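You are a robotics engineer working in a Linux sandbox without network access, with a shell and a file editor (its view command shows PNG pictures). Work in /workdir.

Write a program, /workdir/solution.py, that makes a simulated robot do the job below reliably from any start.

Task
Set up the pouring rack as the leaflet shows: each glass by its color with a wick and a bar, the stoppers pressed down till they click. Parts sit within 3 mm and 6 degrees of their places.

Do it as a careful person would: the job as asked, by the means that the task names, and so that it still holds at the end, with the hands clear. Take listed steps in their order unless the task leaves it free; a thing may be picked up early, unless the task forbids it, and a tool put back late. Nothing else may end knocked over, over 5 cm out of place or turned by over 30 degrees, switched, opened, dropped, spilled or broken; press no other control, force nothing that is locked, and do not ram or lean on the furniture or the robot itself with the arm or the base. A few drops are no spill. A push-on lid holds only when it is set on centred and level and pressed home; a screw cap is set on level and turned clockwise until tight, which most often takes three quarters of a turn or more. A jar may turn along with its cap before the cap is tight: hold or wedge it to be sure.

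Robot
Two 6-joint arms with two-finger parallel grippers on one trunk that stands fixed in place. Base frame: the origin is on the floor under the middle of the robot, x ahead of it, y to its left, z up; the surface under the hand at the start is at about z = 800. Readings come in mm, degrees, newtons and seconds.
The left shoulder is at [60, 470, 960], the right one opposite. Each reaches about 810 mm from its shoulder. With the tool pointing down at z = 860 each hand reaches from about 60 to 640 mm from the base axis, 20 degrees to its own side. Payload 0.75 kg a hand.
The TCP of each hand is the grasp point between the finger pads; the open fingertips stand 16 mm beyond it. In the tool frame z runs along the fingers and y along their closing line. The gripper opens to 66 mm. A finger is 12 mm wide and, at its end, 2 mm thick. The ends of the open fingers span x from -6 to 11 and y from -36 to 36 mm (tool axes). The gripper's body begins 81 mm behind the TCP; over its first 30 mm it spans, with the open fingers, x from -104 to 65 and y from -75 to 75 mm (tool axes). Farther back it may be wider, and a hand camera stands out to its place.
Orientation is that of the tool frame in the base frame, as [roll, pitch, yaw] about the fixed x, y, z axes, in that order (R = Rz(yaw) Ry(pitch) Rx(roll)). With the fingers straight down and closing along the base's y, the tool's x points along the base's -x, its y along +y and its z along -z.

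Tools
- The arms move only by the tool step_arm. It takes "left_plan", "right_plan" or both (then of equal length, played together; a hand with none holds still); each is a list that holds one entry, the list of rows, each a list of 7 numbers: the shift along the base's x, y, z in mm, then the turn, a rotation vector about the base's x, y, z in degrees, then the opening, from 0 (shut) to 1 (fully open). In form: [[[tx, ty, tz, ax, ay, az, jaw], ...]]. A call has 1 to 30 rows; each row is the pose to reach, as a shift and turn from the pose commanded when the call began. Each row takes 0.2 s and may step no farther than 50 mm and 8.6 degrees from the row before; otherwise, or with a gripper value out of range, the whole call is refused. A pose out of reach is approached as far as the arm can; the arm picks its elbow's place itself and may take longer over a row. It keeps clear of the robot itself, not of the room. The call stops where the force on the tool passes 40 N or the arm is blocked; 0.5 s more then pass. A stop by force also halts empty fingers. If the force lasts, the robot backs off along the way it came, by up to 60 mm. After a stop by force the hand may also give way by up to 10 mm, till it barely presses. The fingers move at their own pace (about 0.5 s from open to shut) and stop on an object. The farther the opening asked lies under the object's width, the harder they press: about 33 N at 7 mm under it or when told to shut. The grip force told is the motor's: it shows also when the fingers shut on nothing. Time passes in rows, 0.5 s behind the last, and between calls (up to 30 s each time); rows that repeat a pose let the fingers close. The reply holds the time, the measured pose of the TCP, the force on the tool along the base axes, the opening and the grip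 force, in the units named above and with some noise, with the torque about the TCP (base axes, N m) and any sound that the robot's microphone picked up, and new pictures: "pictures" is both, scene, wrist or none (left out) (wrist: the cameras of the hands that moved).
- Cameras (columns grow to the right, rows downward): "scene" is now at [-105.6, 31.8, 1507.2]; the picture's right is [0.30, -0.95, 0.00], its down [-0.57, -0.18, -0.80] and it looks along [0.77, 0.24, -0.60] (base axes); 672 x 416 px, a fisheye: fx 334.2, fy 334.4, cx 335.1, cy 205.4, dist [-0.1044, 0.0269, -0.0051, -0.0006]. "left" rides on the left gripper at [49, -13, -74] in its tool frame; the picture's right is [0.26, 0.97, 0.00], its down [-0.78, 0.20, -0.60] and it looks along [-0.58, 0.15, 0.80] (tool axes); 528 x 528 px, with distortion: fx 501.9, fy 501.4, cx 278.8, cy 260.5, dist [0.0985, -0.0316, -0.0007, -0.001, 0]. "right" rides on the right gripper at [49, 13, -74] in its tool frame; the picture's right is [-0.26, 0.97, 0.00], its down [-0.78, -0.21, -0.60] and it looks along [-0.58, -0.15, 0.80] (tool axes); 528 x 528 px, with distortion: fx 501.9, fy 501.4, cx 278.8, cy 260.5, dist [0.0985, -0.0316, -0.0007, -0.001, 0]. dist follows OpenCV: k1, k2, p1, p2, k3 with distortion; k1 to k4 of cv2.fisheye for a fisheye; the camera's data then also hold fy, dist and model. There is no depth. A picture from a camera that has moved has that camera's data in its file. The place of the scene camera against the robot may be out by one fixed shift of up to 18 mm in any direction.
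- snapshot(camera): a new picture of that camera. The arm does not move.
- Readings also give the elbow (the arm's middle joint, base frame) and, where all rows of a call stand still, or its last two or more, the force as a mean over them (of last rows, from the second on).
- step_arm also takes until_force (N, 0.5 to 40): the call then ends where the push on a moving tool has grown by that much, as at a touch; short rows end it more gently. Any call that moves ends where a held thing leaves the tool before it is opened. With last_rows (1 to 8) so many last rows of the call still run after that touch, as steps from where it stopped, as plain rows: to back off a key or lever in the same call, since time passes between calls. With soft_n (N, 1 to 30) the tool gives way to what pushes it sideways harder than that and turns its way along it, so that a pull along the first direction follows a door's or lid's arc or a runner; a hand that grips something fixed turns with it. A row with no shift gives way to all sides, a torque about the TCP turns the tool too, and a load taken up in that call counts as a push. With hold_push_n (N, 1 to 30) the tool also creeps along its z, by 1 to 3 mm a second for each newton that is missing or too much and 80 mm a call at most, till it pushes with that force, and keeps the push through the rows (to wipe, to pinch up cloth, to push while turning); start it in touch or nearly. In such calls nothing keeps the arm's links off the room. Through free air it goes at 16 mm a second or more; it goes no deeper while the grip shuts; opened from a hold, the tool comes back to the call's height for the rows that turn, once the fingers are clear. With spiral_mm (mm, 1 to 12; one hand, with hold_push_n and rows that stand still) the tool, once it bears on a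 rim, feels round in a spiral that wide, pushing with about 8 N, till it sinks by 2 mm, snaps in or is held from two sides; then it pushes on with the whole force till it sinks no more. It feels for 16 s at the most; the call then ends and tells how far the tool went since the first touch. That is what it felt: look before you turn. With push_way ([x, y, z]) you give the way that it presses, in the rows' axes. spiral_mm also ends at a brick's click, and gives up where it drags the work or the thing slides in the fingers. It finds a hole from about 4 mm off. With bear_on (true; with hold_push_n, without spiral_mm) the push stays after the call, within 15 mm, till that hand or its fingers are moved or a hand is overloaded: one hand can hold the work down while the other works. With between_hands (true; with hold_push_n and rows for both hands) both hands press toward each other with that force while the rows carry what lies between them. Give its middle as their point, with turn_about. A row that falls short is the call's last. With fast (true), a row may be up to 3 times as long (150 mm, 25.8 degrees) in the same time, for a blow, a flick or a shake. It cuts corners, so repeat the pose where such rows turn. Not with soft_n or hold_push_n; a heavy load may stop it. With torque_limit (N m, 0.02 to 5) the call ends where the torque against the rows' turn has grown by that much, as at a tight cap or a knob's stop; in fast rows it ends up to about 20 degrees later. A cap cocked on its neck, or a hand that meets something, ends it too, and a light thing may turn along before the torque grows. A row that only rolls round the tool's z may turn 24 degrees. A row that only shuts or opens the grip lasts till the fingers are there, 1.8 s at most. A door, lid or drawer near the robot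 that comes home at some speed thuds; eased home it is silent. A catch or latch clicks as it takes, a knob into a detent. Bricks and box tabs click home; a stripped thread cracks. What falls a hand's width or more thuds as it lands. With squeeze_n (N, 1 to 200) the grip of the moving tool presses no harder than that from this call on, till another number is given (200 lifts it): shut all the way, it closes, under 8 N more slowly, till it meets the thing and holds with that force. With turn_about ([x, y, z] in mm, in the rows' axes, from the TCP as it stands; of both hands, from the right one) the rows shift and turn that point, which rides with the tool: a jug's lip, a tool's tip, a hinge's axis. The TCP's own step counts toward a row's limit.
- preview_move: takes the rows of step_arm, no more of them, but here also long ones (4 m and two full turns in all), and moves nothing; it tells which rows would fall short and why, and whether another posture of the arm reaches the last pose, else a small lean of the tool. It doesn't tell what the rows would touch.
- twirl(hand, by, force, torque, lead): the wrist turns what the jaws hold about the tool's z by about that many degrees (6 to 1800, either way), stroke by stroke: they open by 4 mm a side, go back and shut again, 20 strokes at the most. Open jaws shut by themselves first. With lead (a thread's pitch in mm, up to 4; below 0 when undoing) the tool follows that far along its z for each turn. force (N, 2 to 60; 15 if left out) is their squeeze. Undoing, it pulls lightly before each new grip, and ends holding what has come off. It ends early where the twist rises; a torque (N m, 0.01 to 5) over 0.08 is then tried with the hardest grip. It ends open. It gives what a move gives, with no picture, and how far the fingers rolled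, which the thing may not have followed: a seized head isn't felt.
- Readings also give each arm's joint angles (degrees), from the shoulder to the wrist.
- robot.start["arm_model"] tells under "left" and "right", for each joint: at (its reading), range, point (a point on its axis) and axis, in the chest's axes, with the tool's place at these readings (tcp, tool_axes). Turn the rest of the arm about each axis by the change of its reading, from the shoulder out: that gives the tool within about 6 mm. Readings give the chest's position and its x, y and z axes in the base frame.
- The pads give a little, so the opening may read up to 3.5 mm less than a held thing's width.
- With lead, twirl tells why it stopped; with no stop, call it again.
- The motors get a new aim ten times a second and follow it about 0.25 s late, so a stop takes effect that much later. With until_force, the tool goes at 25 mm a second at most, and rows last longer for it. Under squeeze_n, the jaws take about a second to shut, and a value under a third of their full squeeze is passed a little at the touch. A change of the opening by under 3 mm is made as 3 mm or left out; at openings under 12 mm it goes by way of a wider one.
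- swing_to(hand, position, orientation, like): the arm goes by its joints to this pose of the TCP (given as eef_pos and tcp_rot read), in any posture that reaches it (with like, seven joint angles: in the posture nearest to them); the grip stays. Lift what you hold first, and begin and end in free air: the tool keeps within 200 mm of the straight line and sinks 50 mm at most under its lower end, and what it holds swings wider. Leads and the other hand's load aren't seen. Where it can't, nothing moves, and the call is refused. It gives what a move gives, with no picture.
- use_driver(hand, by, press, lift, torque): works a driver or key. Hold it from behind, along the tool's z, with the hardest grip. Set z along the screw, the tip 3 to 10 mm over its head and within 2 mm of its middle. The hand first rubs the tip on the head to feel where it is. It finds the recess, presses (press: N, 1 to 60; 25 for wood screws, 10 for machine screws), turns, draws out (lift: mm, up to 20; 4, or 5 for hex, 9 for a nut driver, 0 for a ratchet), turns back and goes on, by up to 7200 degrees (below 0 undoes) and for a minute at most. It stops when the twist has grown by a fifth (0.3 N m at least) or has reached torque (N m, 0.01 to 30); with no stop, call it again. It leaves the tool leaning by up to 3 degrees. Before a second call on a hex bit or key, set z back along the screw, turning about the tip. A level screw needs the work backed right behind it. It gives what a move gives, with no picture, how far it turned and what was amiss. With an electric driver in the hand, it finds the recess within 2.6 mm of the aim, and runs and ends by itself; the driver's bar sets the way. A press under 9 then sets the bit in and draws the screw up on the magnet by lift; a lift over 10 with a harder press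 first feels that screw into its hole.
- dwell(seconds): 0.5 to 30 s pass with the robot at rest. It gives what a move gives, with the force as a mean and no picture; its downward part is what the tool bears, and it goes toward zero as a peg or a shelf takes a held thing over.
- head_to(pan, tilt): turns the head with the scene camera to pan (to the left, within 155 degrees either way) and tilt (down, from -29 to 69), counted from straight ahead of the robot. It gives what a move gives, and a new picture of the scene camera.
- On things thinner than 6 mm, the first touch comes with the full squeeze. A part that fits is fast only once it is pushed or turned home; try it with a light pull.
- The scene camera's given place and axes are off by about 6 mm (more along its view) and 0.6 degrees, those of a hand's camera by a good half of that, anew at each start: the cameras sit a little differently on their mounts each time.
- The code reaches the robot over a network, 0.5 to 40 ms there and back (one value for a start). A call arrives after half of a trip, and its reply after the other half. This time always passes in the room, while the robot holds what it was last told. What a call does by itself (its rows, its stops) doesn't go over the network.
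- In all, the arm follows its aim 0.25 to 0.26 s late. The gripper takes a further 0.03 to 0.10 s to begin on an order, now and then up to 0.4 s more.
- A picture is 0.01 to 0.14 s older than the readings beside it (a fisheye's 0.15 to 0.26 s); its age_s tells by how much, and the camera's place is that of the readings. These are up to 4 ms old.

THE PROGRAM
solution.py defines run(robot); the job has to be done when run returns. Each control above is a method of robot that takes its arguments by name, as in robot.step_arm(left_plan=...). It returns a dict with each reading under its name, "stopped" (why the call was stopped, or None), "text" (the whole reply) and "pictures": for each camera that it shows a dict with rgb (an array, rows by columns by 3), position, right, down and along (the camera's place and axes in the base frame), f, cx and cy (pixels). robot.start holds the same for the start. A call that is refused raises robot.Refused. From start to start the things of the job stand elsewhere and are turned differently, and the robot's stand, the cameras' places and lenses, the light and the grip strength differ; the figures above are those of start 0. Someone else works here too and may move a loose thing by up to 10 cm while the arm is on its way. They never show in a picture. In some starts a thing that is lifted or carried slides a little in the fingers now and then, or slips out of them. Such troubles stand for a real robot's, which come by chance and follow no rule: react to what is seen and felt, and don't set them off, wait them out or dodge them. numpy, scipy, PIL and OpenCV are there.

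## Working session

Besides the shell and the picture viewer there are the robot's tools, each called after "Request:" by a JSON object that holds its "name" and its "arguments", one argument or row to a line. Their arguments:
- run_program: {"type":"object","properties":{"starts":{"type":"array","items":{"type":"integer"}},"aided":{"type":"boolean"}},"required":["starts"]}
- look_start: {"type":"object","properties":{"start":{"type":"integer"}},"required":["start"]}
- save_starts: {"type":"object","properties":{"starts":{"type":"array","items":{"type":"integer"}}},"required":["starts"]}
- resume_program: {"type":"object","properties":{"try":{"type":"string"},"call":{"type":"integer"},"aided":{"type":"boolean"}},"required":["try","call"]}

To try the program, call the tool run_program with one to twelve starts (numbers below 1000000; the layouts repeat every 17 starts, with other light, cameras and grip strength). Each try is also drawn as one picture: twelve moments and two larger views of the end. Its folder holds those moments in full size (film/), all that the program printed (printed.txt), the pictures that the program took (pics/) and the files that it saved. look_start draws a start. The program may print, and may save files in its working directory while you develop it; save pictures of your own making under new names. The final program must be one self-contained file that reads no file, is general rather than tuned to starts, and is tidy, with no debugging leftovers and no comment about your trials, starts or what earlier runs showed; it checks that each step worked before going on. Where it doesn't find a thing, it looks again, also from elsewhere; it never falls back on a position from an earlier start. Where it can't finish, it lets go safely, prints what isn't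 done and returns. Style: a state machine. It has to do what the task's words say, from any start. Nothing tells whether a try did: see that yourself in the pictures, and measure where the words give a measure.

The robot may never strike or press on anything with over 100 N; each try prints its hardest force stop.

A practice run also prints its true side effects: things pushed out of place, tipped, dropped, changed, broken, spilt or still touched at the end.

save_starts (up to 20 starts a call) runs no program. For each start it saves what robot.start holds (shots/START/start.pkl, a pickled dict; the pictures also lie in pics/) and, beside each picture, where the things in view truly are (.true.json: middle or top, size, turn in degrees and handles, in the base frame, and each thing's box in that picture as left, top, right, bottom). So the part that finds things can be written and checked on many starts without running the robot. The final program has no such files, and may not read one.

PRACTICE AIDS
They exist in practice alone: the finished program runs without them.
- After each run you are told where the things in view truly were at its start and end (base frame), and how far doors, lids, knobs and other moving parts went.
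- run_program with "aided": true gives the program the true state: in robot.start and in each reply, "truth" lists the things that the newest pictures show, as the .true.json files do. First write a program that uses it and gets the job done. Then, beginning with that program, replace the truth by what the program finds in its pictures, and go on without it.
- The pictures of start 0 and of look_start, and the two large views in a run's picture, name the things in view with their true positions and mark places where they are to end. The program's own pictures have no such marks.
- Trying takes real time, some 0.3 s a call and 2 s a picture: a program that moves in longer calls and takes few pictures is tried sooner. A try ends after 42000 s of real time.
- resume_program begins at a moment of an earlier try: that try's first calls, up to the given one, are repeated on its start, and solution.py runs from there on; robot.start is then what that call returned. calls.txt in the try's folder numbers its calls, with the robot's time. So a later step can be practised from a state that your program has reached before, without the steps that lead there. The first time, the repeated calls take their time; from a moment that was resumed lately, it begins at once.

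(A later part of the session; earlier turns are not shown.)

```bash
cd /workdir && cat src/70_job.py
```

```text
# ------------------------------------------------------------------------------------- the job

class Job:
    """The state machine. Each state is a method that returns the next one; Trouble leads to `recover`."""

    PATIENCE = 30
    GOOD_SHIFT, GOOD_TURN = 2.4, 4.5

    def __init__(self, robot):
        self.robot = robot
        self.arms = [Arm(robot, side) for side in ("left", "right")]
        self.bench, self.steps = Bench(), leaflet_steps()
        self.planner = Planner(self.bench, self.arms)
        self.arm = self.move = self.failed = None
        self.troubles = 0

    def run(self):
        state = self.overview
        while state:
            try:
                state = state()
            except Trouble as trouble:
                print(f"{state.__name__}: {trouble}")
                self.failed, self.troubles = state, self.troubles + 1
                state = self.recover if self.troubles < self.PATIENCE + 5 and state != self.finish else None
        undone = [str(place) for step in self.steps for place in step if not place.part]
        print("Not done: " + ", ".join(undone) if undone else "The rack is set up.")

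    # ---- moving and looking

    def travel(self, T):
        if not (way := self.planner.way(self.arm, T)):
            raise Trouble(f"the {self.arm.side} arm has no free way")
        self.arm.follow(way)

    def use(self, arm):
        """Parks the arm that was at work, unless it goes on."""
        if self.arm and self.arm is not arm:
            self.travel(self.arm.parking)
        self.arm = arm

    def looks_from(self, tools):
        """The views from those of some tool poses that there is a way to."""
        for T in tools:
            if way := self.planner.way(self.arm, T):
                self.arm.follow(way)
                yield self.arm.look()

    def look_at(self, points, around, *but):
        """Two close views of some points, from above the tool pose `around`."""
        views = list(self.looks_from(self.planner.vantages(self.arm, around, points, self.bench.solids(*but))))
        if len(views) < 2:
            raise Trouble(f"the {self.arm.side} arm has no place to look from")
        return views

    def look_over(self, arm, spots):
        self.use(arm)
        arm.grip(FULL_OPENING)
        return list(self.looks_from(self.planner.tour(arm, spots)))

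    def refit(self, part, views, shift, lean):
        """Looks for a part of the rack near where it was last seen."""
        fit = Fit(part.shape, part.pose, unsure(part.kind, part.pose, shift, lean, 4), views, self.bench.solids(part))
        if fit.matched > 0.45:
            part.pose = fit.pose
        return fit.matched > 0.45

    def steer(self, point, target, leeway):
        """Brings a point of the held part down on a target, and checks by a look that it is there."""
        arm, move = self.arm, self.move
        self.travel(pose(target + 30 * Z, move.to[:3, :3]) @ pose(-point) @ inv(arm.hold))
        for _ in range(5):
            hold = arm.hold
            arm.close_in(arm.held(point), target, (move.to @ inv(hold))[:3, :3], 18)
            arm.look()
            if norm(untwist(inv(hold) @ arm.hold)) > 4:
                raise Trouble(f"the {arm.part} has slid in the fingers")
            if norm(arm.off(arm.held(point), target)[:2]) < leeway:
                return
        raise Trouble(f"the {arm.part} does not come over its place")

    # ---- states

    def overview(self):
        """Finds the rack, the mats and the leaflet with the head's camera."""
        for arm in (*self.arms, None):
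            self.use(arm)
        for pan, tilt_ in ((0, 48), (-12, 54), (12, 42)):
            picture = self.robot.head_to(pan=pan, tilt=tilt_)["pictures"]["scene"]
            view = View(picture, camera_pose(picture))
            rack = find_rack(view, (400, -40), 240, range(0, 360, 4))
            view.pose[2, 3] += TABLE - rack.pose[2, 3]
            mats = [find_mat(view, rack.pose[:2, 3] + [0, side * 300]) for side in (1, -1)]
            leaflet = Fit(LEAFLET, shifted(mats[1].pose, [130, 25, 0]), doubt([15, 25, 0.1, 0.1, 1, 4]), [view])
            if min(fit.matched for fit in (rack, *mats, leaflet)) > 0.5:
                self.bench.rack, self.bench.leaflet, *self.bench.mats = (
                    upright([*fit.pose[:2, 3], TABLE], heading(fit.pose[:3, 0])) for fit in (rack, leaflet, *mats))
                return self.calibrate
        raise Trouble("the rack and the mats are not found")

    def calibrate(self):
        """Each arm learns from pictures of the rack where its tool truly is. They show the dots' colours, too."""
        rack = self.bench.rack
        for arm in reversed(self.arms):
            self.use(arm)
            views = []
            for view in self.looks_from(map(arm.cal.tool, self.planner.rack_views(arm, 12))):
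                doubtful = 1 + 4 * (len(arm.cal.sightings) < 3)
                fit = find_rack(view, rack[:2, 3], 15 * doubtful, heading(rack[:3, 0]) + np.arange(-6, 7, 3),
                                TABLE + np.arange(-doubtful, doubtful + 1) * 7, (4, 4, 6, 2, 2, 2))
                if fit.matched > 0.55:
                    arm.cal.add(arm.q, rack, inv(view.pose) @ fit.pose, fit.covariance)
                    view.pose = rack @ inv(fit.pose) @ view.pose
                    views.append(view)
            if len(views) < 7:
                raise Trouble(f"the {arm.side} hand's camera does not show the rack")
        self.bench.dots = {seat: colour(views, apply(rack, ring(np.r_[at, RACK_TOP], 4, 2)[:, :3]), ())
                           for seat, at in DOTS.items()}
        return self.survey

    def survey(self):
        """Looks over both mats for the parts."""
        mats, views = self.bench.mats, []
        for i, arm in enumerate(self.arms):
            tour = self.look_over(arm, apply(mats[i], np.mgrid[-160:161:40, -220:221:40, 4:5].reshape(3, -1).T))
            mats[i] = Fit(MAT, mats[i], doubt([4, 4, 1, 0.2, 0.2, 1]), tour).pose
            views += tour
        take_stock(self.bench, views)
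        return self.choose

    def search(self):
        """Looks for missing parts, in ever wider rounds; gives them up after that."""
        bench = self.bench
        areas = [(mat[:3, 3], 280) for mat in bench.mats] + [(bench.rack[:3, 3], 220)]
        if bench.lost:
            areas.sort(key=lambda area: norm(area[0] - bench.lost[-1].centre))
        for centre, radius in [(part.centre, 130) for part in bench.lost] + areas:
            grid = np.mgrid[-1:1:11j, -1:1:11j, 0:1].reshape(3, -1).T
            spots = np.r_[centre[:2], TABLE + 4] + radius * grid[norm(grid, axis=1) < 1.1]
            arm = min(self.arms, key=lambda arm: norm(centre - arm.kin.shoulder))
            take_stock(bench, self.look_over(arm, spots))
            if not bench.missing():
                break
        bench.written_off += bench.missing()
        return self.choose

    def choose(self):
        """Decides on the next move, in the leaflet's order. What lies amiss on the rack comes first."""
        bench, planner, self.move = self.bench, self.planner, None
        if bench.missing():
            return self.search
        bench.lost.clear()
        places = next(filter(None, ([place for place in step if not place.part] for step in self.steps)), None)
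        if not places:
            return self.finish
        parts = [part for part in bench.loose() if part.kind is places[0].kind]
        for part in sorted(filter(bench.on_rack, bench.loose()), key=lambda part: -part.centre[2]):
            self.move = self.move or (part in parts and planner.next_move([part], places)) or planner.aside(part)
        if parts and not self.move:
            self.move = planner.next_move(parts, places)
        return self.locate if self.move else self.finish

    def locate(self):
        """Looks closely at the part, and sees whether anything has been moved."""
        move, part = self.move, self.move.part
        self.use(move.arm)
        move.arm.grip(FULL_OPENING)
        views = self.look_at(apply(part.pose, part.shape.skin), part.pose @ move.turn @ move.grip.pose, part)
        return self.choose if take_stock(self.bench, views) else self.pick

    def pick(self):
        """Takes a last look at the part, grips it, lifts it and checks that it is in the fingers."""
        arm, part, grip, things = self.arm, self.move.part, self.move.grip, self.bench.solids(self.move.part)
        T = levelled(part.kind, part.pose) @ self.move.turn @ grip.pose
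        arm.grip(grip.opening)
        self.travel(shifted(T, 40 * Z))
        if views := showing([arm.look()], part.shape, part.pose, things, 0.3):
            fit = Fit(part.shape, part.pose, unsure(part.kind, part.pose, 1.5, 1, 2), views, things)
            if fit.matched < 0.4 or norm((fit.pose - part.pose)[:2, 3]) > 4:
                self.bench.lose(part)
                return self.choose
        arm.close_in(FINGERTIPS, apply(T, FINGERTIPS[None])[0], T[:3, :3], 18)
        arm.grip(0)
        if not grip.fits(arm.width):
            raise Trouble(f"the fingers shut to {arm.width} mm on the {part}")
        arm.part, part.held = part, True
        arm.hold = arm.taken = inv(grip.pose)
        arm.sounds.clear()
        arm.rise(50 if self.bench.on_rack(part) else 35)
        arm.look()
        return self.carry

    def carry(self):
        """Takes the part to above its place, and measures that anew by the rack or by the seat's glass."""
        arm, move, bench = self.arm, self.move, self.bench
        kind, place = arm.part.kind, move.place
        if (T := self.planner.like_turn(move, move.to)) is None:
            return self.put_down
        move.to = T
        if not place:
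            return self.insert
        around = shifted(T @ inv(arm.hold), kind.start * Z)
        if place.below:
            glass = place.under(GLASS).part
            points = np.vstack([ring(RIM * Z, 25, 8)[:, :3], np.outer(np.arange(70, 106 if kind is not WICK else 0), Z)])
            views = self.look_at(apply(glass.pose, points), around, glass, place.under(WICK).part)
            if not self.refit(glass, views, 1.5, 0.3):
                raise Trouble(f"the {glass} is not seen in the rack")
            move.to[:3, 3] = apply(glass.pose, (place.local[2, 3] - RACK_FLOOR) * Z[None])[0]
        else:
            points = ring((RACK_TOP - RACK_FLOOR) * Z, 25 if place.seat else 6, 2)[:, :3]
            views = self.look_at(apply(T, points), around, RACK)
            fit = Fit(RACK, bench.rack, doubt([2, 2, 1, 0.1, 0.1, 0.5]), views, bench.solids(RACK))
            if fit.matched < 0.45:
                raise Trouble("the rack is not seen")
            move.to[:3, 3] = (fit.pose @ place.local)[:3, 3]
        if kind.mouth is None:
            return self.insert
        if not self.refit(place.under(WICK).part, views, 1, 1.5):
            raise Trouble(f"the {place.under(WICK)} is not seen")
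        return self.thread

    def thread(self):
        """Sets the hole of a bar or a stopper on the wick's tip and slides it down."""
        arm, move, kind = self.arm, self.move, self.arm.part.kind
        tip = apply(move.place.under(WICK).part.pose, WICK_LENGTH * Z[None])[0]
        self.steer(kind.mouth, tip + 2 * Z, kind.leeway)
        arm.lower(arm.held(kind.mouth), tip - 9 * Z)
        if arm.off(arm.held(kind.mouth), tip)[2] < 5:
            raise Trouble(f"the {arm.part} does not go on the wick")
        arm.close_in(arm.held(0 * Z), move.to[:3, 3] + kind.entry * Z, (move.to @ inv(arm.hold))[:3, :3], 15)
        return self.seat

    def insert(self):
        """Brings the part to just above where it engages."""
        kind, move = self.arm.part.kind, self.move
        entry, leeway = (kind.entry, kind.leeway) if move.place else (4, 4)
        self.steer(0 * Z, move.to[:3, 3] + entry * Z, leeway)
        return self.seat

    def seat(self):
        """Lowers the part the last of the way; presses it home where it rubs, and a stopper till it clicks."""
        arm, move, free = self.arm, self.move, self.arm.force

        def left():
            return -arm.off(arm.held(0 * Z), move.to[:3, 3])[2]

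        arm.lower(arm.held(0 * Z), move.to[:3, 3])
        if move.place and arm.part.kind is STOPPER:
            arm.press(33, free, lambda: "snap" in arm.sounds)
            if "snap" not in arm.sounds:
                raise Trouble("the stopper does not click")
        else:
            arm.press(14 if arm.part.kind in (GLASS, MARKER) else 4, free, lambda: left() < 2)
            if left() > 4:
                raise Trouble(f"the {arm.part} stops {left():.0f} mm above its place")
        return self.release

    def release(self):
        arm, part = self.arm, self.arm.part
        part.pose, part.held, arm.part = arm.tool @ arm.hold, False, None
        arm.grip(self.move.grip.opening)
        arm.rise(45)
        arm.grip(FULL_OPENING)
        return self.verify if self.move.place else self.choose

    def verify(self):
        """Checks that the part stays in its place, and that a bar is on its wick."""
        move, part, place = self.move, self.move.part, self.move.place
        views = self.look_at(apply(move.to, part.shape.skin), move.to @ inv(self.arm.hold), part)
        part.pose = move.to
        if not self.refit(part, views, 2, 3):
            self.bench.lose(part)
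            raise Trouble(f"the {place} is not seen in its place")
        error = untwist(pose(-part.shape.centre) @ inv(move.to) @ part.pose @ pose(part.shape.centre))
        if norm(error[:3]) > self.GOOD_SHIFT or norm(error[3:]) > self.GOOD_TURN:
            raise Trouble(f"the {place} is off by {norm(error[:3]):.1f} mm and {norm(error[3:]):.1f} degrees")
        if part.kind is BAR:
            wick = place.below.part
            if not self.refit(wick, views, 1, 2) or norm((inv(wick.pose) @ part.pose)[:2, 3]) > 3:
                wick.place = place.below.part = None
                raise Trouble(f"the {place} is not on its wick")
        part.place, place.part = place, part
        return self.choose

    def put_down(self):
        """Finds a free spot for the part in the hand, so that it can be gripped anew."""
        arm, move = self.arm, self.move
        arm.part.pose = arm.tool @ arm.hold
        for T in self.planner.relays(arm.part):
            if (T := self.planner.like_turn(move, T)) is not None:
                move.to, move.place = T, None
                return self.insert
        return self.let_go

    def let_go(self):
        """Lowers the part over the roomiest free spot till it touches, however it is held, and opens the fingers."""
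        arm, part = self.arm, self.arm.part
        spots, room = self.bench.free_spots(part)
        spot = spots[np.argmax(np.minimum(room, 90) - abs(norm(spots - arm.kin.shoulder, axis=1) - 450) / 3)]
        T = pose(spot + (2 * part.shape.size + 25) * Z, pointing(heading(arm.kin.shoulder - spot), 0))
        self.travel(T)
        arm.lower(FINGERTIPS, spot + 3 * Z)
        arm.grip(FULL_OPENING)
        return self.recover

    def recover(self):
        """Backs off, sees whether the part is still in the hand, and decides how to go on."""
        arm, move = self.arm, self.move
        if arm and arm.part and not move.grip.fits(arm.width):
            arm.part.pose = arm.tool @ arm.hold
            self.bench.lose(arm.part)
            arm.part = None
        if arm:
            if move and not arm.part and arm.opening < move.grip.opening:
                arm.grip(move.grip.opening)
            arm.rise(45)
        if arm and arm.part:
            move.attempts += 1
            if move.attempts < 3 and self.troubles < self.PATIENCE:
                arm.look()
                return self.carry
            self.planner.setbacks[move.place, arm, move.grip] += 3
            return self.put_down if move.attempts < 5 else self.let_go
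        if self.troubles >= (self.PATIENCE if self.bench.parts else 3):
            return self.finish
        if not self.bench.parts:
            return self.overview
        if move:
            self.planner.setbacks[move.part, arm, move.grip] += 3
        return self.choose

    def finish(self):
        """Takes the hands clear."""
        self.use(None)


def run(robot):
    Job(robot).run()
```

```bash
cd /workdir && cat src/00_head.py src/25_parts.py src/40_arm.py
```

```text
"""Sets up the votive pouring rack as its leaflet shows.

A state machine (class Job, at the end) calibrates both arms on pictures of the rack, finds the
parts, and then takes the leaflet's steps in their order: glasses, wicks, bars, stoppers, marker.
Every part is located by fitting its outline to hand-camera pictures: where it lies, in the
fingers, and again where it was put. Lengths are in mm, angles in degrees, poses are 4 x 4.
"""
import itertools
from collections import Counter
from functools import lru_cache

import cv2
import numpy as np
from numpy.linalg import inv, norm
from scipy.optimize import linear_sum_assignment
from scipy.spatial import ConvexHull
from scipy.spatial.transform import Rotation



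# ------------------------------------------------------------------------- the set and the hand

TABLE, MAT_THICKNESS, RACK_TOP, RACK_FLOOR = 800.0, 8.0, 28.0, 16.0
GLASS_FLOOR, RIM, WICK_LENGTH, BAR_FEET, BAR_HEIGHT = 7.0, 65.0, 99.0, 5.5, 12.0
SEATS = {"teal": (48, -48), "pink": (48, 48), "purple": (-48, -48), "yellow": (-48, 48)}
DOTS = {"teal": (17, -79), "pink": (17, 79), "purple": (-79, -79), "yellow": (-79, 79)}

RACK = Shape([block((-95, 95), (-95, 95), (0, RACK_TOP))],
             [Taper(RACK_FLOOR, 24.8, RACK_TOP, 24.8, at) for at in SEATS.values()]
             + [Taper(RACK_FLOOR, 5.4, RACK_TOP, 5.4)],
             [ring(np.r_[at, RACK_TOP], 8, 2.5) for at in DOTS.values()], spacing=4)
MAT = Shape([block((-102.5, 102.5), (-160, 160), (0, MAT_THICKNESS))], spacing=7)
HOLDER = Shape([block((-15, 15), (-15, 15), (0, 12))], [Taper(1, 6, 12, 6)])
HOLDER_ON_MAT = pose([56, -125, MAT_THICKNESS])
LEAFLET = Shape([Hull([(x + back, y, z) for x, z in ((0, 5), (148.5, 262)) for y in (-210, 210) for back in (0, 1)])],
                spacing=12)

# Room that the hands keep out of: the table, all that stands beside and behind the leaflet, and,
# while parts are unaccounted for, the layer that they may stand in.
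TABLETOP = Shape([block((0, 1200), (-1200, 1200), (-40, 0))], spacing=600)
BACKGROUND = Shape([block((25, 300), (210, 1000), (0, 95)),
                    Hull([(x, y, z) for x, z in ((0, 0), (180, 310), (400, 310), (400, 0)) for y in (-230, 1000)])],
                   spacing=25)
UNSEEN = Shape([block((0, 1200), (-1200, 1200), (0, 125))], spacing=600)

FULL_OPENING = 66.0
FINGERTIPS = np.array([2.5, 0, 16.5])
HAND = Shape([block((-22, 22), (-75, 75), (-112, -78)), block((-32, 32), (-42, 42), (-235, -100)),
              block((40, 68), (-26, 26), (-95, -70)),
              Hull([(x, y, z) for x, z in ((-25, -95), (-72, -92), (-104, -105), (-108, -150), (-25, -165))
                    for y in (-24, 24)])], spacing=20)


@lru_cache(maxsize=None)
def fingers(opening):
    """The fingers in the tool frame, at an opening in whole mm."""
    blade = [(x, y, 16.5) for x in (-2.5, 7.6) for y in (0, 2)] + \
            [(x, y, -47) for x in (-15, 24.5) for y in (0, 23)] + [(x, 0, -66) for x in (-18, 13)]
    root = [(x, y, z) for x, z in ((-15, -45), (19, -37), (26, -41), (29, -47), (26, -56), (21, -81), (-21, -81))
            for y in (7, 30)]
    shape = Shape([Hull(np.add(corners, [0, opening / 2, 0]) * [1, side, 1])
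                   for corners in (blade, root) for side in (-1, 1)], spacing=20)
    shape.skin = np.vstack([shape.skin, *(solid.corners for solid in shape.solids)])
    return shape


class Grip:
    """A way to hold a part: the fingers lean from its axis and pass `depth` beyond a point of it.

    `fault` is what speaks against it when the part is to be set into the rack.
    """

    def __init__(self, point, depth, lean, width, opening, fault=np.inf, azimuth=0, roll=0):
        self.pose = pose(point, pointing(azimuth, lean) @ about(Z, roll)) @ pose(depth * Z - FINGERTIPS)
        self.width, self.opening, self.fault = width, opening, fault

    def fits(self, reading):
        """Whether the fingers, whose pads give a little, are as far apart as the part is wide."""
        return max(self.width - 5, 0.6) < reading < self.width + 2.5


class Kind:
    """A kind of part.

    It has turns that leave it alike, ways to rest (upright first), grips, and points that show its
    colour, which `tint` tells from others. It comes into the rack from `start` above its place,
    where it may be off by `leeway`, and engages at `entry`. `mouth` is its hole for a wick.
    """

    def __init__(self, name, count, shape, alike, falls, grips, start, entry, leeway,
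                 mouth=None, swatch=(), tint=None):
        self.name, self.count, self.shape, self.grips = name, count, shape, grips
        self.start, self.entry, self.leeway, self.mouth = start, entry, leeway, mouth
        self.round, self.turns = alike < 180, upright(np.zeros(3), np.arange(0, 360, alike))
        self.swatch, self.tint, self.rests = np.reshape(swatch, (-1, 3)), tint, [np.eye(4)]
        for T in (pose(R=rot(fall)) for fall in falls):
            self.rests.append(shifted(T, -np.r_[T[:2, :3] @ shape.centre, apply(T, shape.skin)[:, 2].min()]))


def sine(angle):
    return np.sin(np.radians(angle))


LEANS = (-48, -30, -15, 0, 12, 24, 35, 42, 52)
FLIPS = (-135, -90, 90, 135)

GLASS = Kind(
    "glass", 4, Shape([Taper(1.7, 24, RIM, 25)], [Taper(GLASS_FLOOR, 21, RIM, 21.9)], spacing=2.5), 15, [(0, 89, 0)],
    [Grip((0, 0, 48), 8.5, lean, 49.5, FULL_OPENING, (lean / 30) ** 2) for lean in LEANS + FLIPS],
    start=14, entry=14, leeway=1.5, swatch=ring(50 * Z, 23, 12)[:, :3])
WICK = Kind(
    "wick", 4, Shape([Taper(0, 10, 0.6, 10), Taper(0.6, 1.9, 5.7, 1.9), Taper(5.7, 1.3, 94, 1.3),
                      Taper(94, 1.3, WICK_LENGTH, 0.5)], spacing=1.5), 15, [(0, 95.4, 0)],
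    [Grip((0, 0, 88), 8.5, lean, 2.6, 30, (lean / 12) ** 2) for lean in LEANS]
    + [Grip((0, 0, 25), 3, lean, 2.6, 26) for lean in (-90, -52, 45, 90)],
    start=45, entry=4, leeway=1.5)
BAR = Kind(
    "bar", 4, Shape([block((-34, 34), (-5.5, 5.5), (BAR_FEET, BAR_HEIGHT)), block((-34, -27), (-5.5, 5.5), (0, 6)),
                     block((27, 34), (-5.5, 5.5), (0, 6)), Taper(BAR_FEET, 8, BAR_HEIGHT, 8)],
                    [Taper(BAR_FEET, 2, BAR_HEIGHT, 2)], spacing=1.3), 180, [(180, 0, 0)],
    [Grip((-32.5 + lean / 8.75, 0, 3 + lean / 17.5), 0, lean, 11, 26, ((lean - 28) / 20) ** 2)
     for lean in LEANS if lean >= 0]
    + [Grip((-19, 0, 3 + 5 * abs(sine(lean))), 0, lean, 11, 26, azimuth=azimuth)
       for lean in (-30, 0, 35) for azimuth in (0, 180)],
    start=41, entry=6.5, leeway=2, mouth=BAR_FEET * Z)
STOPPER = Kind(
    "stopper", 4, Shape([Taper(0, 8, 10.5, 8), Taper(10.5, 8, 15, 5)], [Taper(0, 1.5, 15, 1.5), Taper(0, 3.6, 3, 1.5)],
                        [ring(15 * Z, 1.5, 0.2)], spacing=0.8),
    15, [(0, 90, 0), (180, 0, 0)],
    [Grip((3 * sine(lean), 0, 2.6 + 5 * abs(sine(lean))), 0, lean, 16, 30, ((lean - 24) / 25) ** 2) for lean in LEANS]
    + [Grip((3 * sine(lean), 0, height), 0, lean, 16, 24) for lean in FLIPS for height in (4, 7.6, 10)]
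    + [Grip((0, 0, 7.5), 3, 90, 15, 24, roll=roll) for roll in (-90, 90)],
    start=34.5, entry=3, leeway=1.6, mouth=0 * Z,
    swatch=np.vstack([ring(z * Z, r, 2)[:, :3] for z, r in ((1.5, 6.8), (9, 6.8), (14, 4.4))]),
    tint=lambda red, green, blue: red > 1.6 * green)
MARKER = Kind(
    "marker", 1, Shape([Taper(0, 5, 77, 5), block((-16.8, 16.8), (-5.9, 5.9), (75.7, 98.8))], spacing=1.8),
    180, [(89.3, 0, 0)],
    [Grip((0, 0, 90), 7, lean, width, opening, (lean / 15) ** 2 + azimuth / 90, azimuth)
     for lean in LEANS for width, opening, azimuth in ((11.8, 34, 0), (33.6, 56, 90))],
    start=14, entry=14, leeway=1.1,
    swatch=[(x, 0, 90) for x in (-9, 0, 9)], tint=lambda red, green, blue: (red < 1.5 * blue) & (blue < 133))
KINDS = (GLASS, BAR, STOPPER, MARKER, WICK)


# -------------------------------------------------------------------------------------- arms

class Kinematics:
    """An arm as its motors read it. With all joints at zero it points straight up."""

    def __init__(self, model, chest):
        points = np.array(model["point"]) + chest
        self.shoulder = points[1]
        upper = points[3] - points[1]
        self.upper = norm(upper)
        self.crank = np.degrees(np.arctan2(norm(upper[:2]), upper[2])) - model["at"][1]
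        self.fore = norm(points[5] - points[3])
        self.hand = norm(np.array(model["tcp"]) + chest - points[5])

    def frames(self, q):
        """Joint axes, elbow, wrist and tool pose."""
        waist = about(Z, q[..., 0])
        fore = waist @ about(Y, q[..., 1] + q[..., 2])
        rolled = fore @ about(Z, q[..., 3])
        tool = rolled @ about(Y, q[..., 4]) @ about(Z, q[..., 5])
        elbow = self.shoulder + self.upper * (waist @ about(Y, q[..., 1] + self.crank))[..., 2]
        wrist = elbow + self.fore * fore[..., 2]
        axes = np.stack([waist[..., 2], waist[..., 1], waist[..., 1],
                         fore[..., 2], rolled[..., 1], tool[..., 2]], -2)
        return axes, elbow, wrist, pose(wrist + self.hand * tool[..., 2], tool)

    def forward(self, q):
        return self.frames(q)[3]

    def inverse(self, T):
        """Joints for tool poses; beyond its reach the arm comes out stretched."""
        d = T[..., :3, 3] - self.hand * T[..., :3, 2] - self.shoulder
        out, up = norm(d[..., :2], axis=-1), d[..., 2]
        cosine = (out ** 2 + up ** 2 - self.upper ** 2 - self.fore ** 2) / (2 * self.upper * self.fore)
        bend = np.arccos(np.clip(cosine, -1, 1))
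        raised = np.arctan2(out, up) - np.arctan2(self.fore * np.sin(bend), self.upper + self.fore * np.cos(bend))
        waist, shoulder, elbow = heading(d), np.degrees(raised) - self.crank, np.degrees(bend) + self.crank
        M = np.swapaxes(about(Z, waist) @ about(Y, shoulder + elbow), -1, -2) @ T[..., :3, :3]
        return np.stack([waist, shoulder, elbow, heading(M[..., :2, 2]), tilt(M),
                         np.degrees(np.arctan2(M[..., 2, 1], -M[..., 2, 0]))], -1)

    def sinking(self, q):
        """Per mm that the wrist sinks, how it moves outward by the elbow alone and by the shoulder alone."""
        axes, elbow, wrist, _ = self.frames(q)
        ways = [np.cross(axes[..., 1, :], wrist - pivot) for pivot in (elbow, self.shoulder)]
        return [way / -way[..., 2:] * [1, 1, 0] for way in ways]

    def way_down(self, q):
        """Per mm of height, whence the tool comes down with all its main joints turning forward."""
        return Z - np.mean(self.sinking(q), 0) - 0.12 * about(Z, q[..., 0])[..., 1]

    def torques(self, q, force):
        """Torques (N m) about the joints of a force on the tool."""
        axes, elbow, wrist, tool = self.frames(q)
        levers = tool[:3, 3] - [self.shoulder, self.shoulder, elbow, wrist, wrist, wrist]
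        return (axes * np.cross(levers, force)).sum(-1) / 1000

    def gravity(self, q):
        """Rough torques (N m) of the arm's weight about its joints."""
        axes, elbow, wrist, tool = self.frames(q)
        masses = [(1, 0.8, 0.3 * self.shoulder + 0.7 * elbow), (2, 0.63, 0.45 * elbow + 0.55 * wrist),
                  (5, 0.72, apply(tool, np.array([[-12.0, 0, -115]]))[..., 0, :])]
        pivots = [self.shoulder, self.shoulder, elbow, wrist, wrist, wrist]
        torques = np.zeros(q.shape)
        for last, mass, centre in masses:
            for j in range(1, last + 1):
                moment = np.cross(centre - pivots[j], -9.81e-3 * mass * Z)
                torques[..., j] += (axes[..., j, :] * moment).sum(-1)
        return torques


class Calibration:
    """Where the tool and its camera truly are, learnt from pictures of the rack.

    The parameters are the arm's stand (6), joint offsets (6), give per N m (6) and camera mount (6).
    """

    SPREAD = np.array([12, 12, 3, .3, .3, 1.5, .1, 2, 2, 2, 2, 2,
                       .01, .15, .2, .5, .5, .01, 3, 3, 3, .35, .35, .35])
    UNEXPLAINED = np.diag([.2, .2, .2, .05, .05, .05]) ** 2

    def __init__(self, kinematics, mount):
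        self.kin, self.nominal_mount = kinematics, mount
        self.params = np.zeros(24)
        self.sightings = []

    def stand(self, params):
        return pose(self.kin.shoulder) @ twist(params[..., :6]) @ pose(-self.kin.shoulder)

    def flex(self, q, params):
        return params[..., 6:12] + params[..., 12:18] * self.kin.gravity(q)

    def tool(self, q, params=None):
        params = self.params if params is None else params
        return self.stand(params) @ self.kin.forward(q + self.flex(q, params))

    def mount(self, params=None):
        return self.nominal_mount @ twist((self.params if params is None else params)[..., 18:])

    def joints(self, T):
        """The readings at which the tool truly is at T."""
        q = true = self.kin.inverse(inv(self.stand(self.params)) @ T)
        for _ in range(2):
            q = true - self.flex(q, self.params)
        return q

    def add(self, q, known, seen, covariance):
        """Learns from a thing at a known pose that the camera saw at `seen` (camera axes) at the readings q."""
        self.sightings.append((q, known, inv(seen), inv(np.linalg.cholesky(covariance + self.UNEXPLAINED))))
        q, known, unseen, weight = (np.array(column) for column in zip(*self.sightings))
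        for _ in range(3):
            trials = (self.params + np.vstack([np.zeros(24), 1e-3 * np.eye(24)]))[:, None]
            errors = untwist(unseen @ inv(self.tool(q, trials) @ self.mount(trials)) @ known)
            errors = np.einsum("nij,tnj->tni", weight, errors)
            misfit = (errors[0] ** 2).sum(-1, keepdims=True)
            errors *= (1 + misfit / max(25, 4 * np.median(misfit))) ** -0.5
            slope = (errors[1:] - errors[0]).reshape(24, -1) / 1e-3
            normal = slope @ slope.T + np.diag(self.SPREAD ** -2)
            self.params = self.params - np.linalg.solve(
                normal, slope @ errors[0].ravel() + self.params * self.SPREAD ** -2)


class Trouble(Exception):
    """A step did not go as planned."""


class Arm:
    """Moves one arm to true poses, making up for its sag and for most of the friction in its joints."""

    LOWEST = np.array([-168, -98, 27, -150, 15, -171])
    HIGHEST = np.array([168, 66, 160, 150, 121, 171])
    EASE = np.array([5, 4, 9, 20, 5, 4])
    PACE = np.array([4, 4, 5, 7, 6, 8])
    SAG = np.array([0, 0.16, 0.2, 0.4, 0.4, 0])
    FRICTION = np.array([0.12, 0.05, 0.3, 0.15, 0.15, 0.25])
    FRICTION_PER_LOAD = np.array([0, 0.09, 0, 0, 0, 0])

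    def __init__(self, robot, side):
        self.robot, self.side = robot, side
        model, chest = robot.start["arm_model"][side], np.array(robot.start["chest position"])
        tool = pose(model["tcp"] + chest, Rotation.from_matrix(np.transpose(model["tool_axes"])).as_matrix())
        self.picture = robot.start["pictures"][side]
        self.kin = Kinematics(model, chest)
        self.cal = Calibration(self.kin, inv(tool) @ camera_pose(self.picture))
        self.parking = pose(self.kin.shoulder * [1, 0.92, 1] + [170, 0, 140], pointing(180, 0))
        self.play, self.opening = np.zeros(6), FULL_OPENING
        self.part = self.hold = self.taken = None
        self.sounds = []
        self.read(robot.start)

    def read(self, reply):
        R = Rotation.from_euler("xyz", reply[self.side + "_tcp_rot"], degrees=True).as_matrix()
        self.q = self.kin.inverse(pose(reply[self.side + "_eef_pos"], R))
        self.width = reply[self.side + "_grip_width"]
        self.force = reply.get(self.side + "_mean force", reply[self.side + "_wrist_force"])[2]
        if reply.get("heard"):
            self.sounds.append(reply["heard"])

    @property
    def tool(self):
        return self.cal.tool(self.q)

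    @property
    def load(self):
        """The shape that it holds, if any, with its pose in the tool frame."""
        return [(self.part.shape, self.hold)] if self.part else []

    @property
    def riders(self):
        """What its camera has in front of it."""
        back = inv(self.cal.mount())
        return [(shape, back @ T) for shape, T in [(fingers(round(self.width)), np.eye(4)), *self.load]]

    def strain(self, q):
        """How near postures are to the ends of the joints' ranges; infinite beyond them."""
        room = np.minimum(q - self.LOWEST, self.HIGHEST - q) / self.EASE
        return np.where(room < 0, np.inf, 1.5 * np.exp(-abs(room))).sum(-1)

    def aim(self, q, push=0.0):
        """The pose to command for the joints to get to q from the side that they come from, and to push down there."""
        torque = self.kin.gravity(q)
        friction = self.FRICTION + self.FRICTION_PER_LOAD * abs(torque)
        torque = torque + self.kin.torques(q, push * Z)
        return self.kin.forward(q - self.SAG * torque + friction * self.play)

    def command(self, rows, rest=2):
        rows = [[*map(float, row), self.opening / FULL_OPENING] for row in [*rows, *[rows[-1]] * rest]]
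        try:
            reply = self.robot.step_arm(**{self.side + "_plan": [rows]})
        except self.robot.Refused as refusal:
            raise Trouble(f"a move of the {self.side} arm was refused: {refusal}") from None
        self.read(reply)
        if reply["stopped"]:
            raise Trouble(f"the {self.side} arm stopped: {reply['stopped']}")

    def follow(self, path, turning=True, push=0.0):
        """Goes through a list of joint readings; without `turning` by shifts alone, which are more exact."""
        aims, previous = [self.aim(self.q)], self.q
        for done, q in enumerate(path, 1):
            self.play = np.clip(self.play + (q - previous) / 0.1, -1, 1)
            aim, previous = self.aim(q, push * done / len(path)), q
            if not turning:
                aim = shifted(aims[0], (aim - aims[0])[:3] @ [0, 0, -self.kin.hand, 1])
            aims.extend(line(aims[-1], aim, 48, 8.3))
        for first in range(0, len(aims) - 1, 20):
            origin, poses = aims[first], np.array(aims[first + 1:first + 21])
            rows = np.c_[poses[:, :3, 3] - origin[:3, 3], rotvec(poses[:, :3, :3] @ origin[:3, :3].T)]
            self.command(rows.round(4), rest=2 * (first + 21 >= len(aims)))

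    def straight(self, *stops, step=10.0):
        """The joint readings along straight lines from one of some tool poses to the next."""
        return [q for a, b in zip(stops, stops[1:]) for q in self.cal.joints(line(a, b, step))]

    def swing(self, start, end):
        """The joint readings along a gently started and ended move from one posture to another."""
        count = int(1.3 * (abs(end - start) / self.PACE).max()) + 1
        return start + (end - start) * (1 - np.cos(np.pi * np.arange(1, count + 1) / count))[:, None] / 2

    def raised(self, T, height):
        """Tool poses so much higher, drawn toward the shoulder as far as the arm's reach demands."""
        T = shifted(T, np.multiply.outer(height, Z))
        wrist = T[..., :3, 3] - self.kin.hand * T[..., :3, 2] - self.cal.stand(self.cal.params)[:3] @ [*self.kin.shoulder, 1]
        out = wrist * [1, 1, 0]
        excess = norm(out, axis=-1) - np.sqrt((self.kin.upper + self.kin.fore - 9) ** 2 - wrist[..., 2] ** 2)
        return shifted(T, -np.maximum(excess, 0)[..., None] * unit(out))

    def rise(self, height):
        self.follow(self.straight(self.tool, self.raised(self.tool, height)))

    def off(self, point, target):
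        """The way from a point of the tool frame to a target."""
        return target - apply(self.tool, point[None])[0]

    def edge_on(self, shift):
        """Makes as much of a small shift as takes neither shoulder nor elbow back, where friction would hold them."""
        out, sink = about(Z, self.q[0])[:, 0], max(-shift[2], 0)
        allowed = np.clip(shift @ out, *(sink * way @ out for way in self.kin.sinking(self.q)))
        shift = np.r_[shift[:2], -sink] + (allowed - shift @ out) * out
        self.follow(self.straight(self.tool, shifted(self.tool, shift), step=8), turning=False)

    def close_in(self, point, target, R, height):
        """Brings a point of the tool frame down on a target from so high above it, with the tool's axes at R."""
        T = pose(target - R @ point, R)
        way = self.kin.way_down(self.cal.joints(T))
        top = shifted(T, height * way)
        self.follow(self.straight(self.tool, shifted(top, 6 * Z), top, shifted(T, 0.6 * height * way)))
        for share in (0.3, 0.12, 0):
            self.edge_on(self.off(point, target + share * height * way))

    def lower(self, point, target):
        """Takes a point of the tool frame down to a target in short steps, or till it touches something."""
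        free, height = self.force, -self.off(point, target)[2]
        for aim in np.linspace(height, 0, int(max(height, 0) / 4.5) + 2)[1:]:
            self.edge_on(self.off(point, target + aim * Z))
            if self.force > free + 4:
                break

    def press(self, most, free, done):
        """Pushes down ever harder till done() or so many N above the reading `free`, and lets up again."""
        for _ in range(most // 2):
            if done() or self.force > free + most:
                break
            self.follow([self.q] * 2, push=4)
        for _ in range(3):
            if self.force > free + 3:
                self.follow([self.q] * 2, push=free - self.force)

    def grip(self, opening):
        if opening != self.opening:
            self.opening = opening
            self.command([np.zeros(6)])

    def look(self):
        self.picture = self.robot.snapshot(camera=self.side)["pictures"][self.side]
        view = View(self.picture, self.tool @ self.cal.mount(), self.riders[:1])
        if self.part:
            self.check_hold(view)
            view.riders = self.riders
        return view

    def check_hold(self, view):
        """Finds how the part sits in the fingers, between which it may have slid or swung."""
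        for guess, slide, swing in ((self.taken, 2, 5), (self.hold, 4, 10), (self.hold, 8, 25)):
            prior = doubt([slide, 0.4, slide, 0.8, swing, 1], inv(guess) @ pose(FINGERTIPS - 6 * Z))
            fit = Fit(self.part.shape, self.tool @ guess, prior, [view])
            if fit.matched > 0.5:
                self.hold = inv(self.tool) @ fit.pose
                self.taken = self.taken if guess is self.taken else self.hold
                return
        raise Trouble(f"the {self.part} is not seen in the fingers")

    def held(self, point):
        """Where a point of the held part is in the tool frame."""
        return apply(self.hold, point[None])[0]
```

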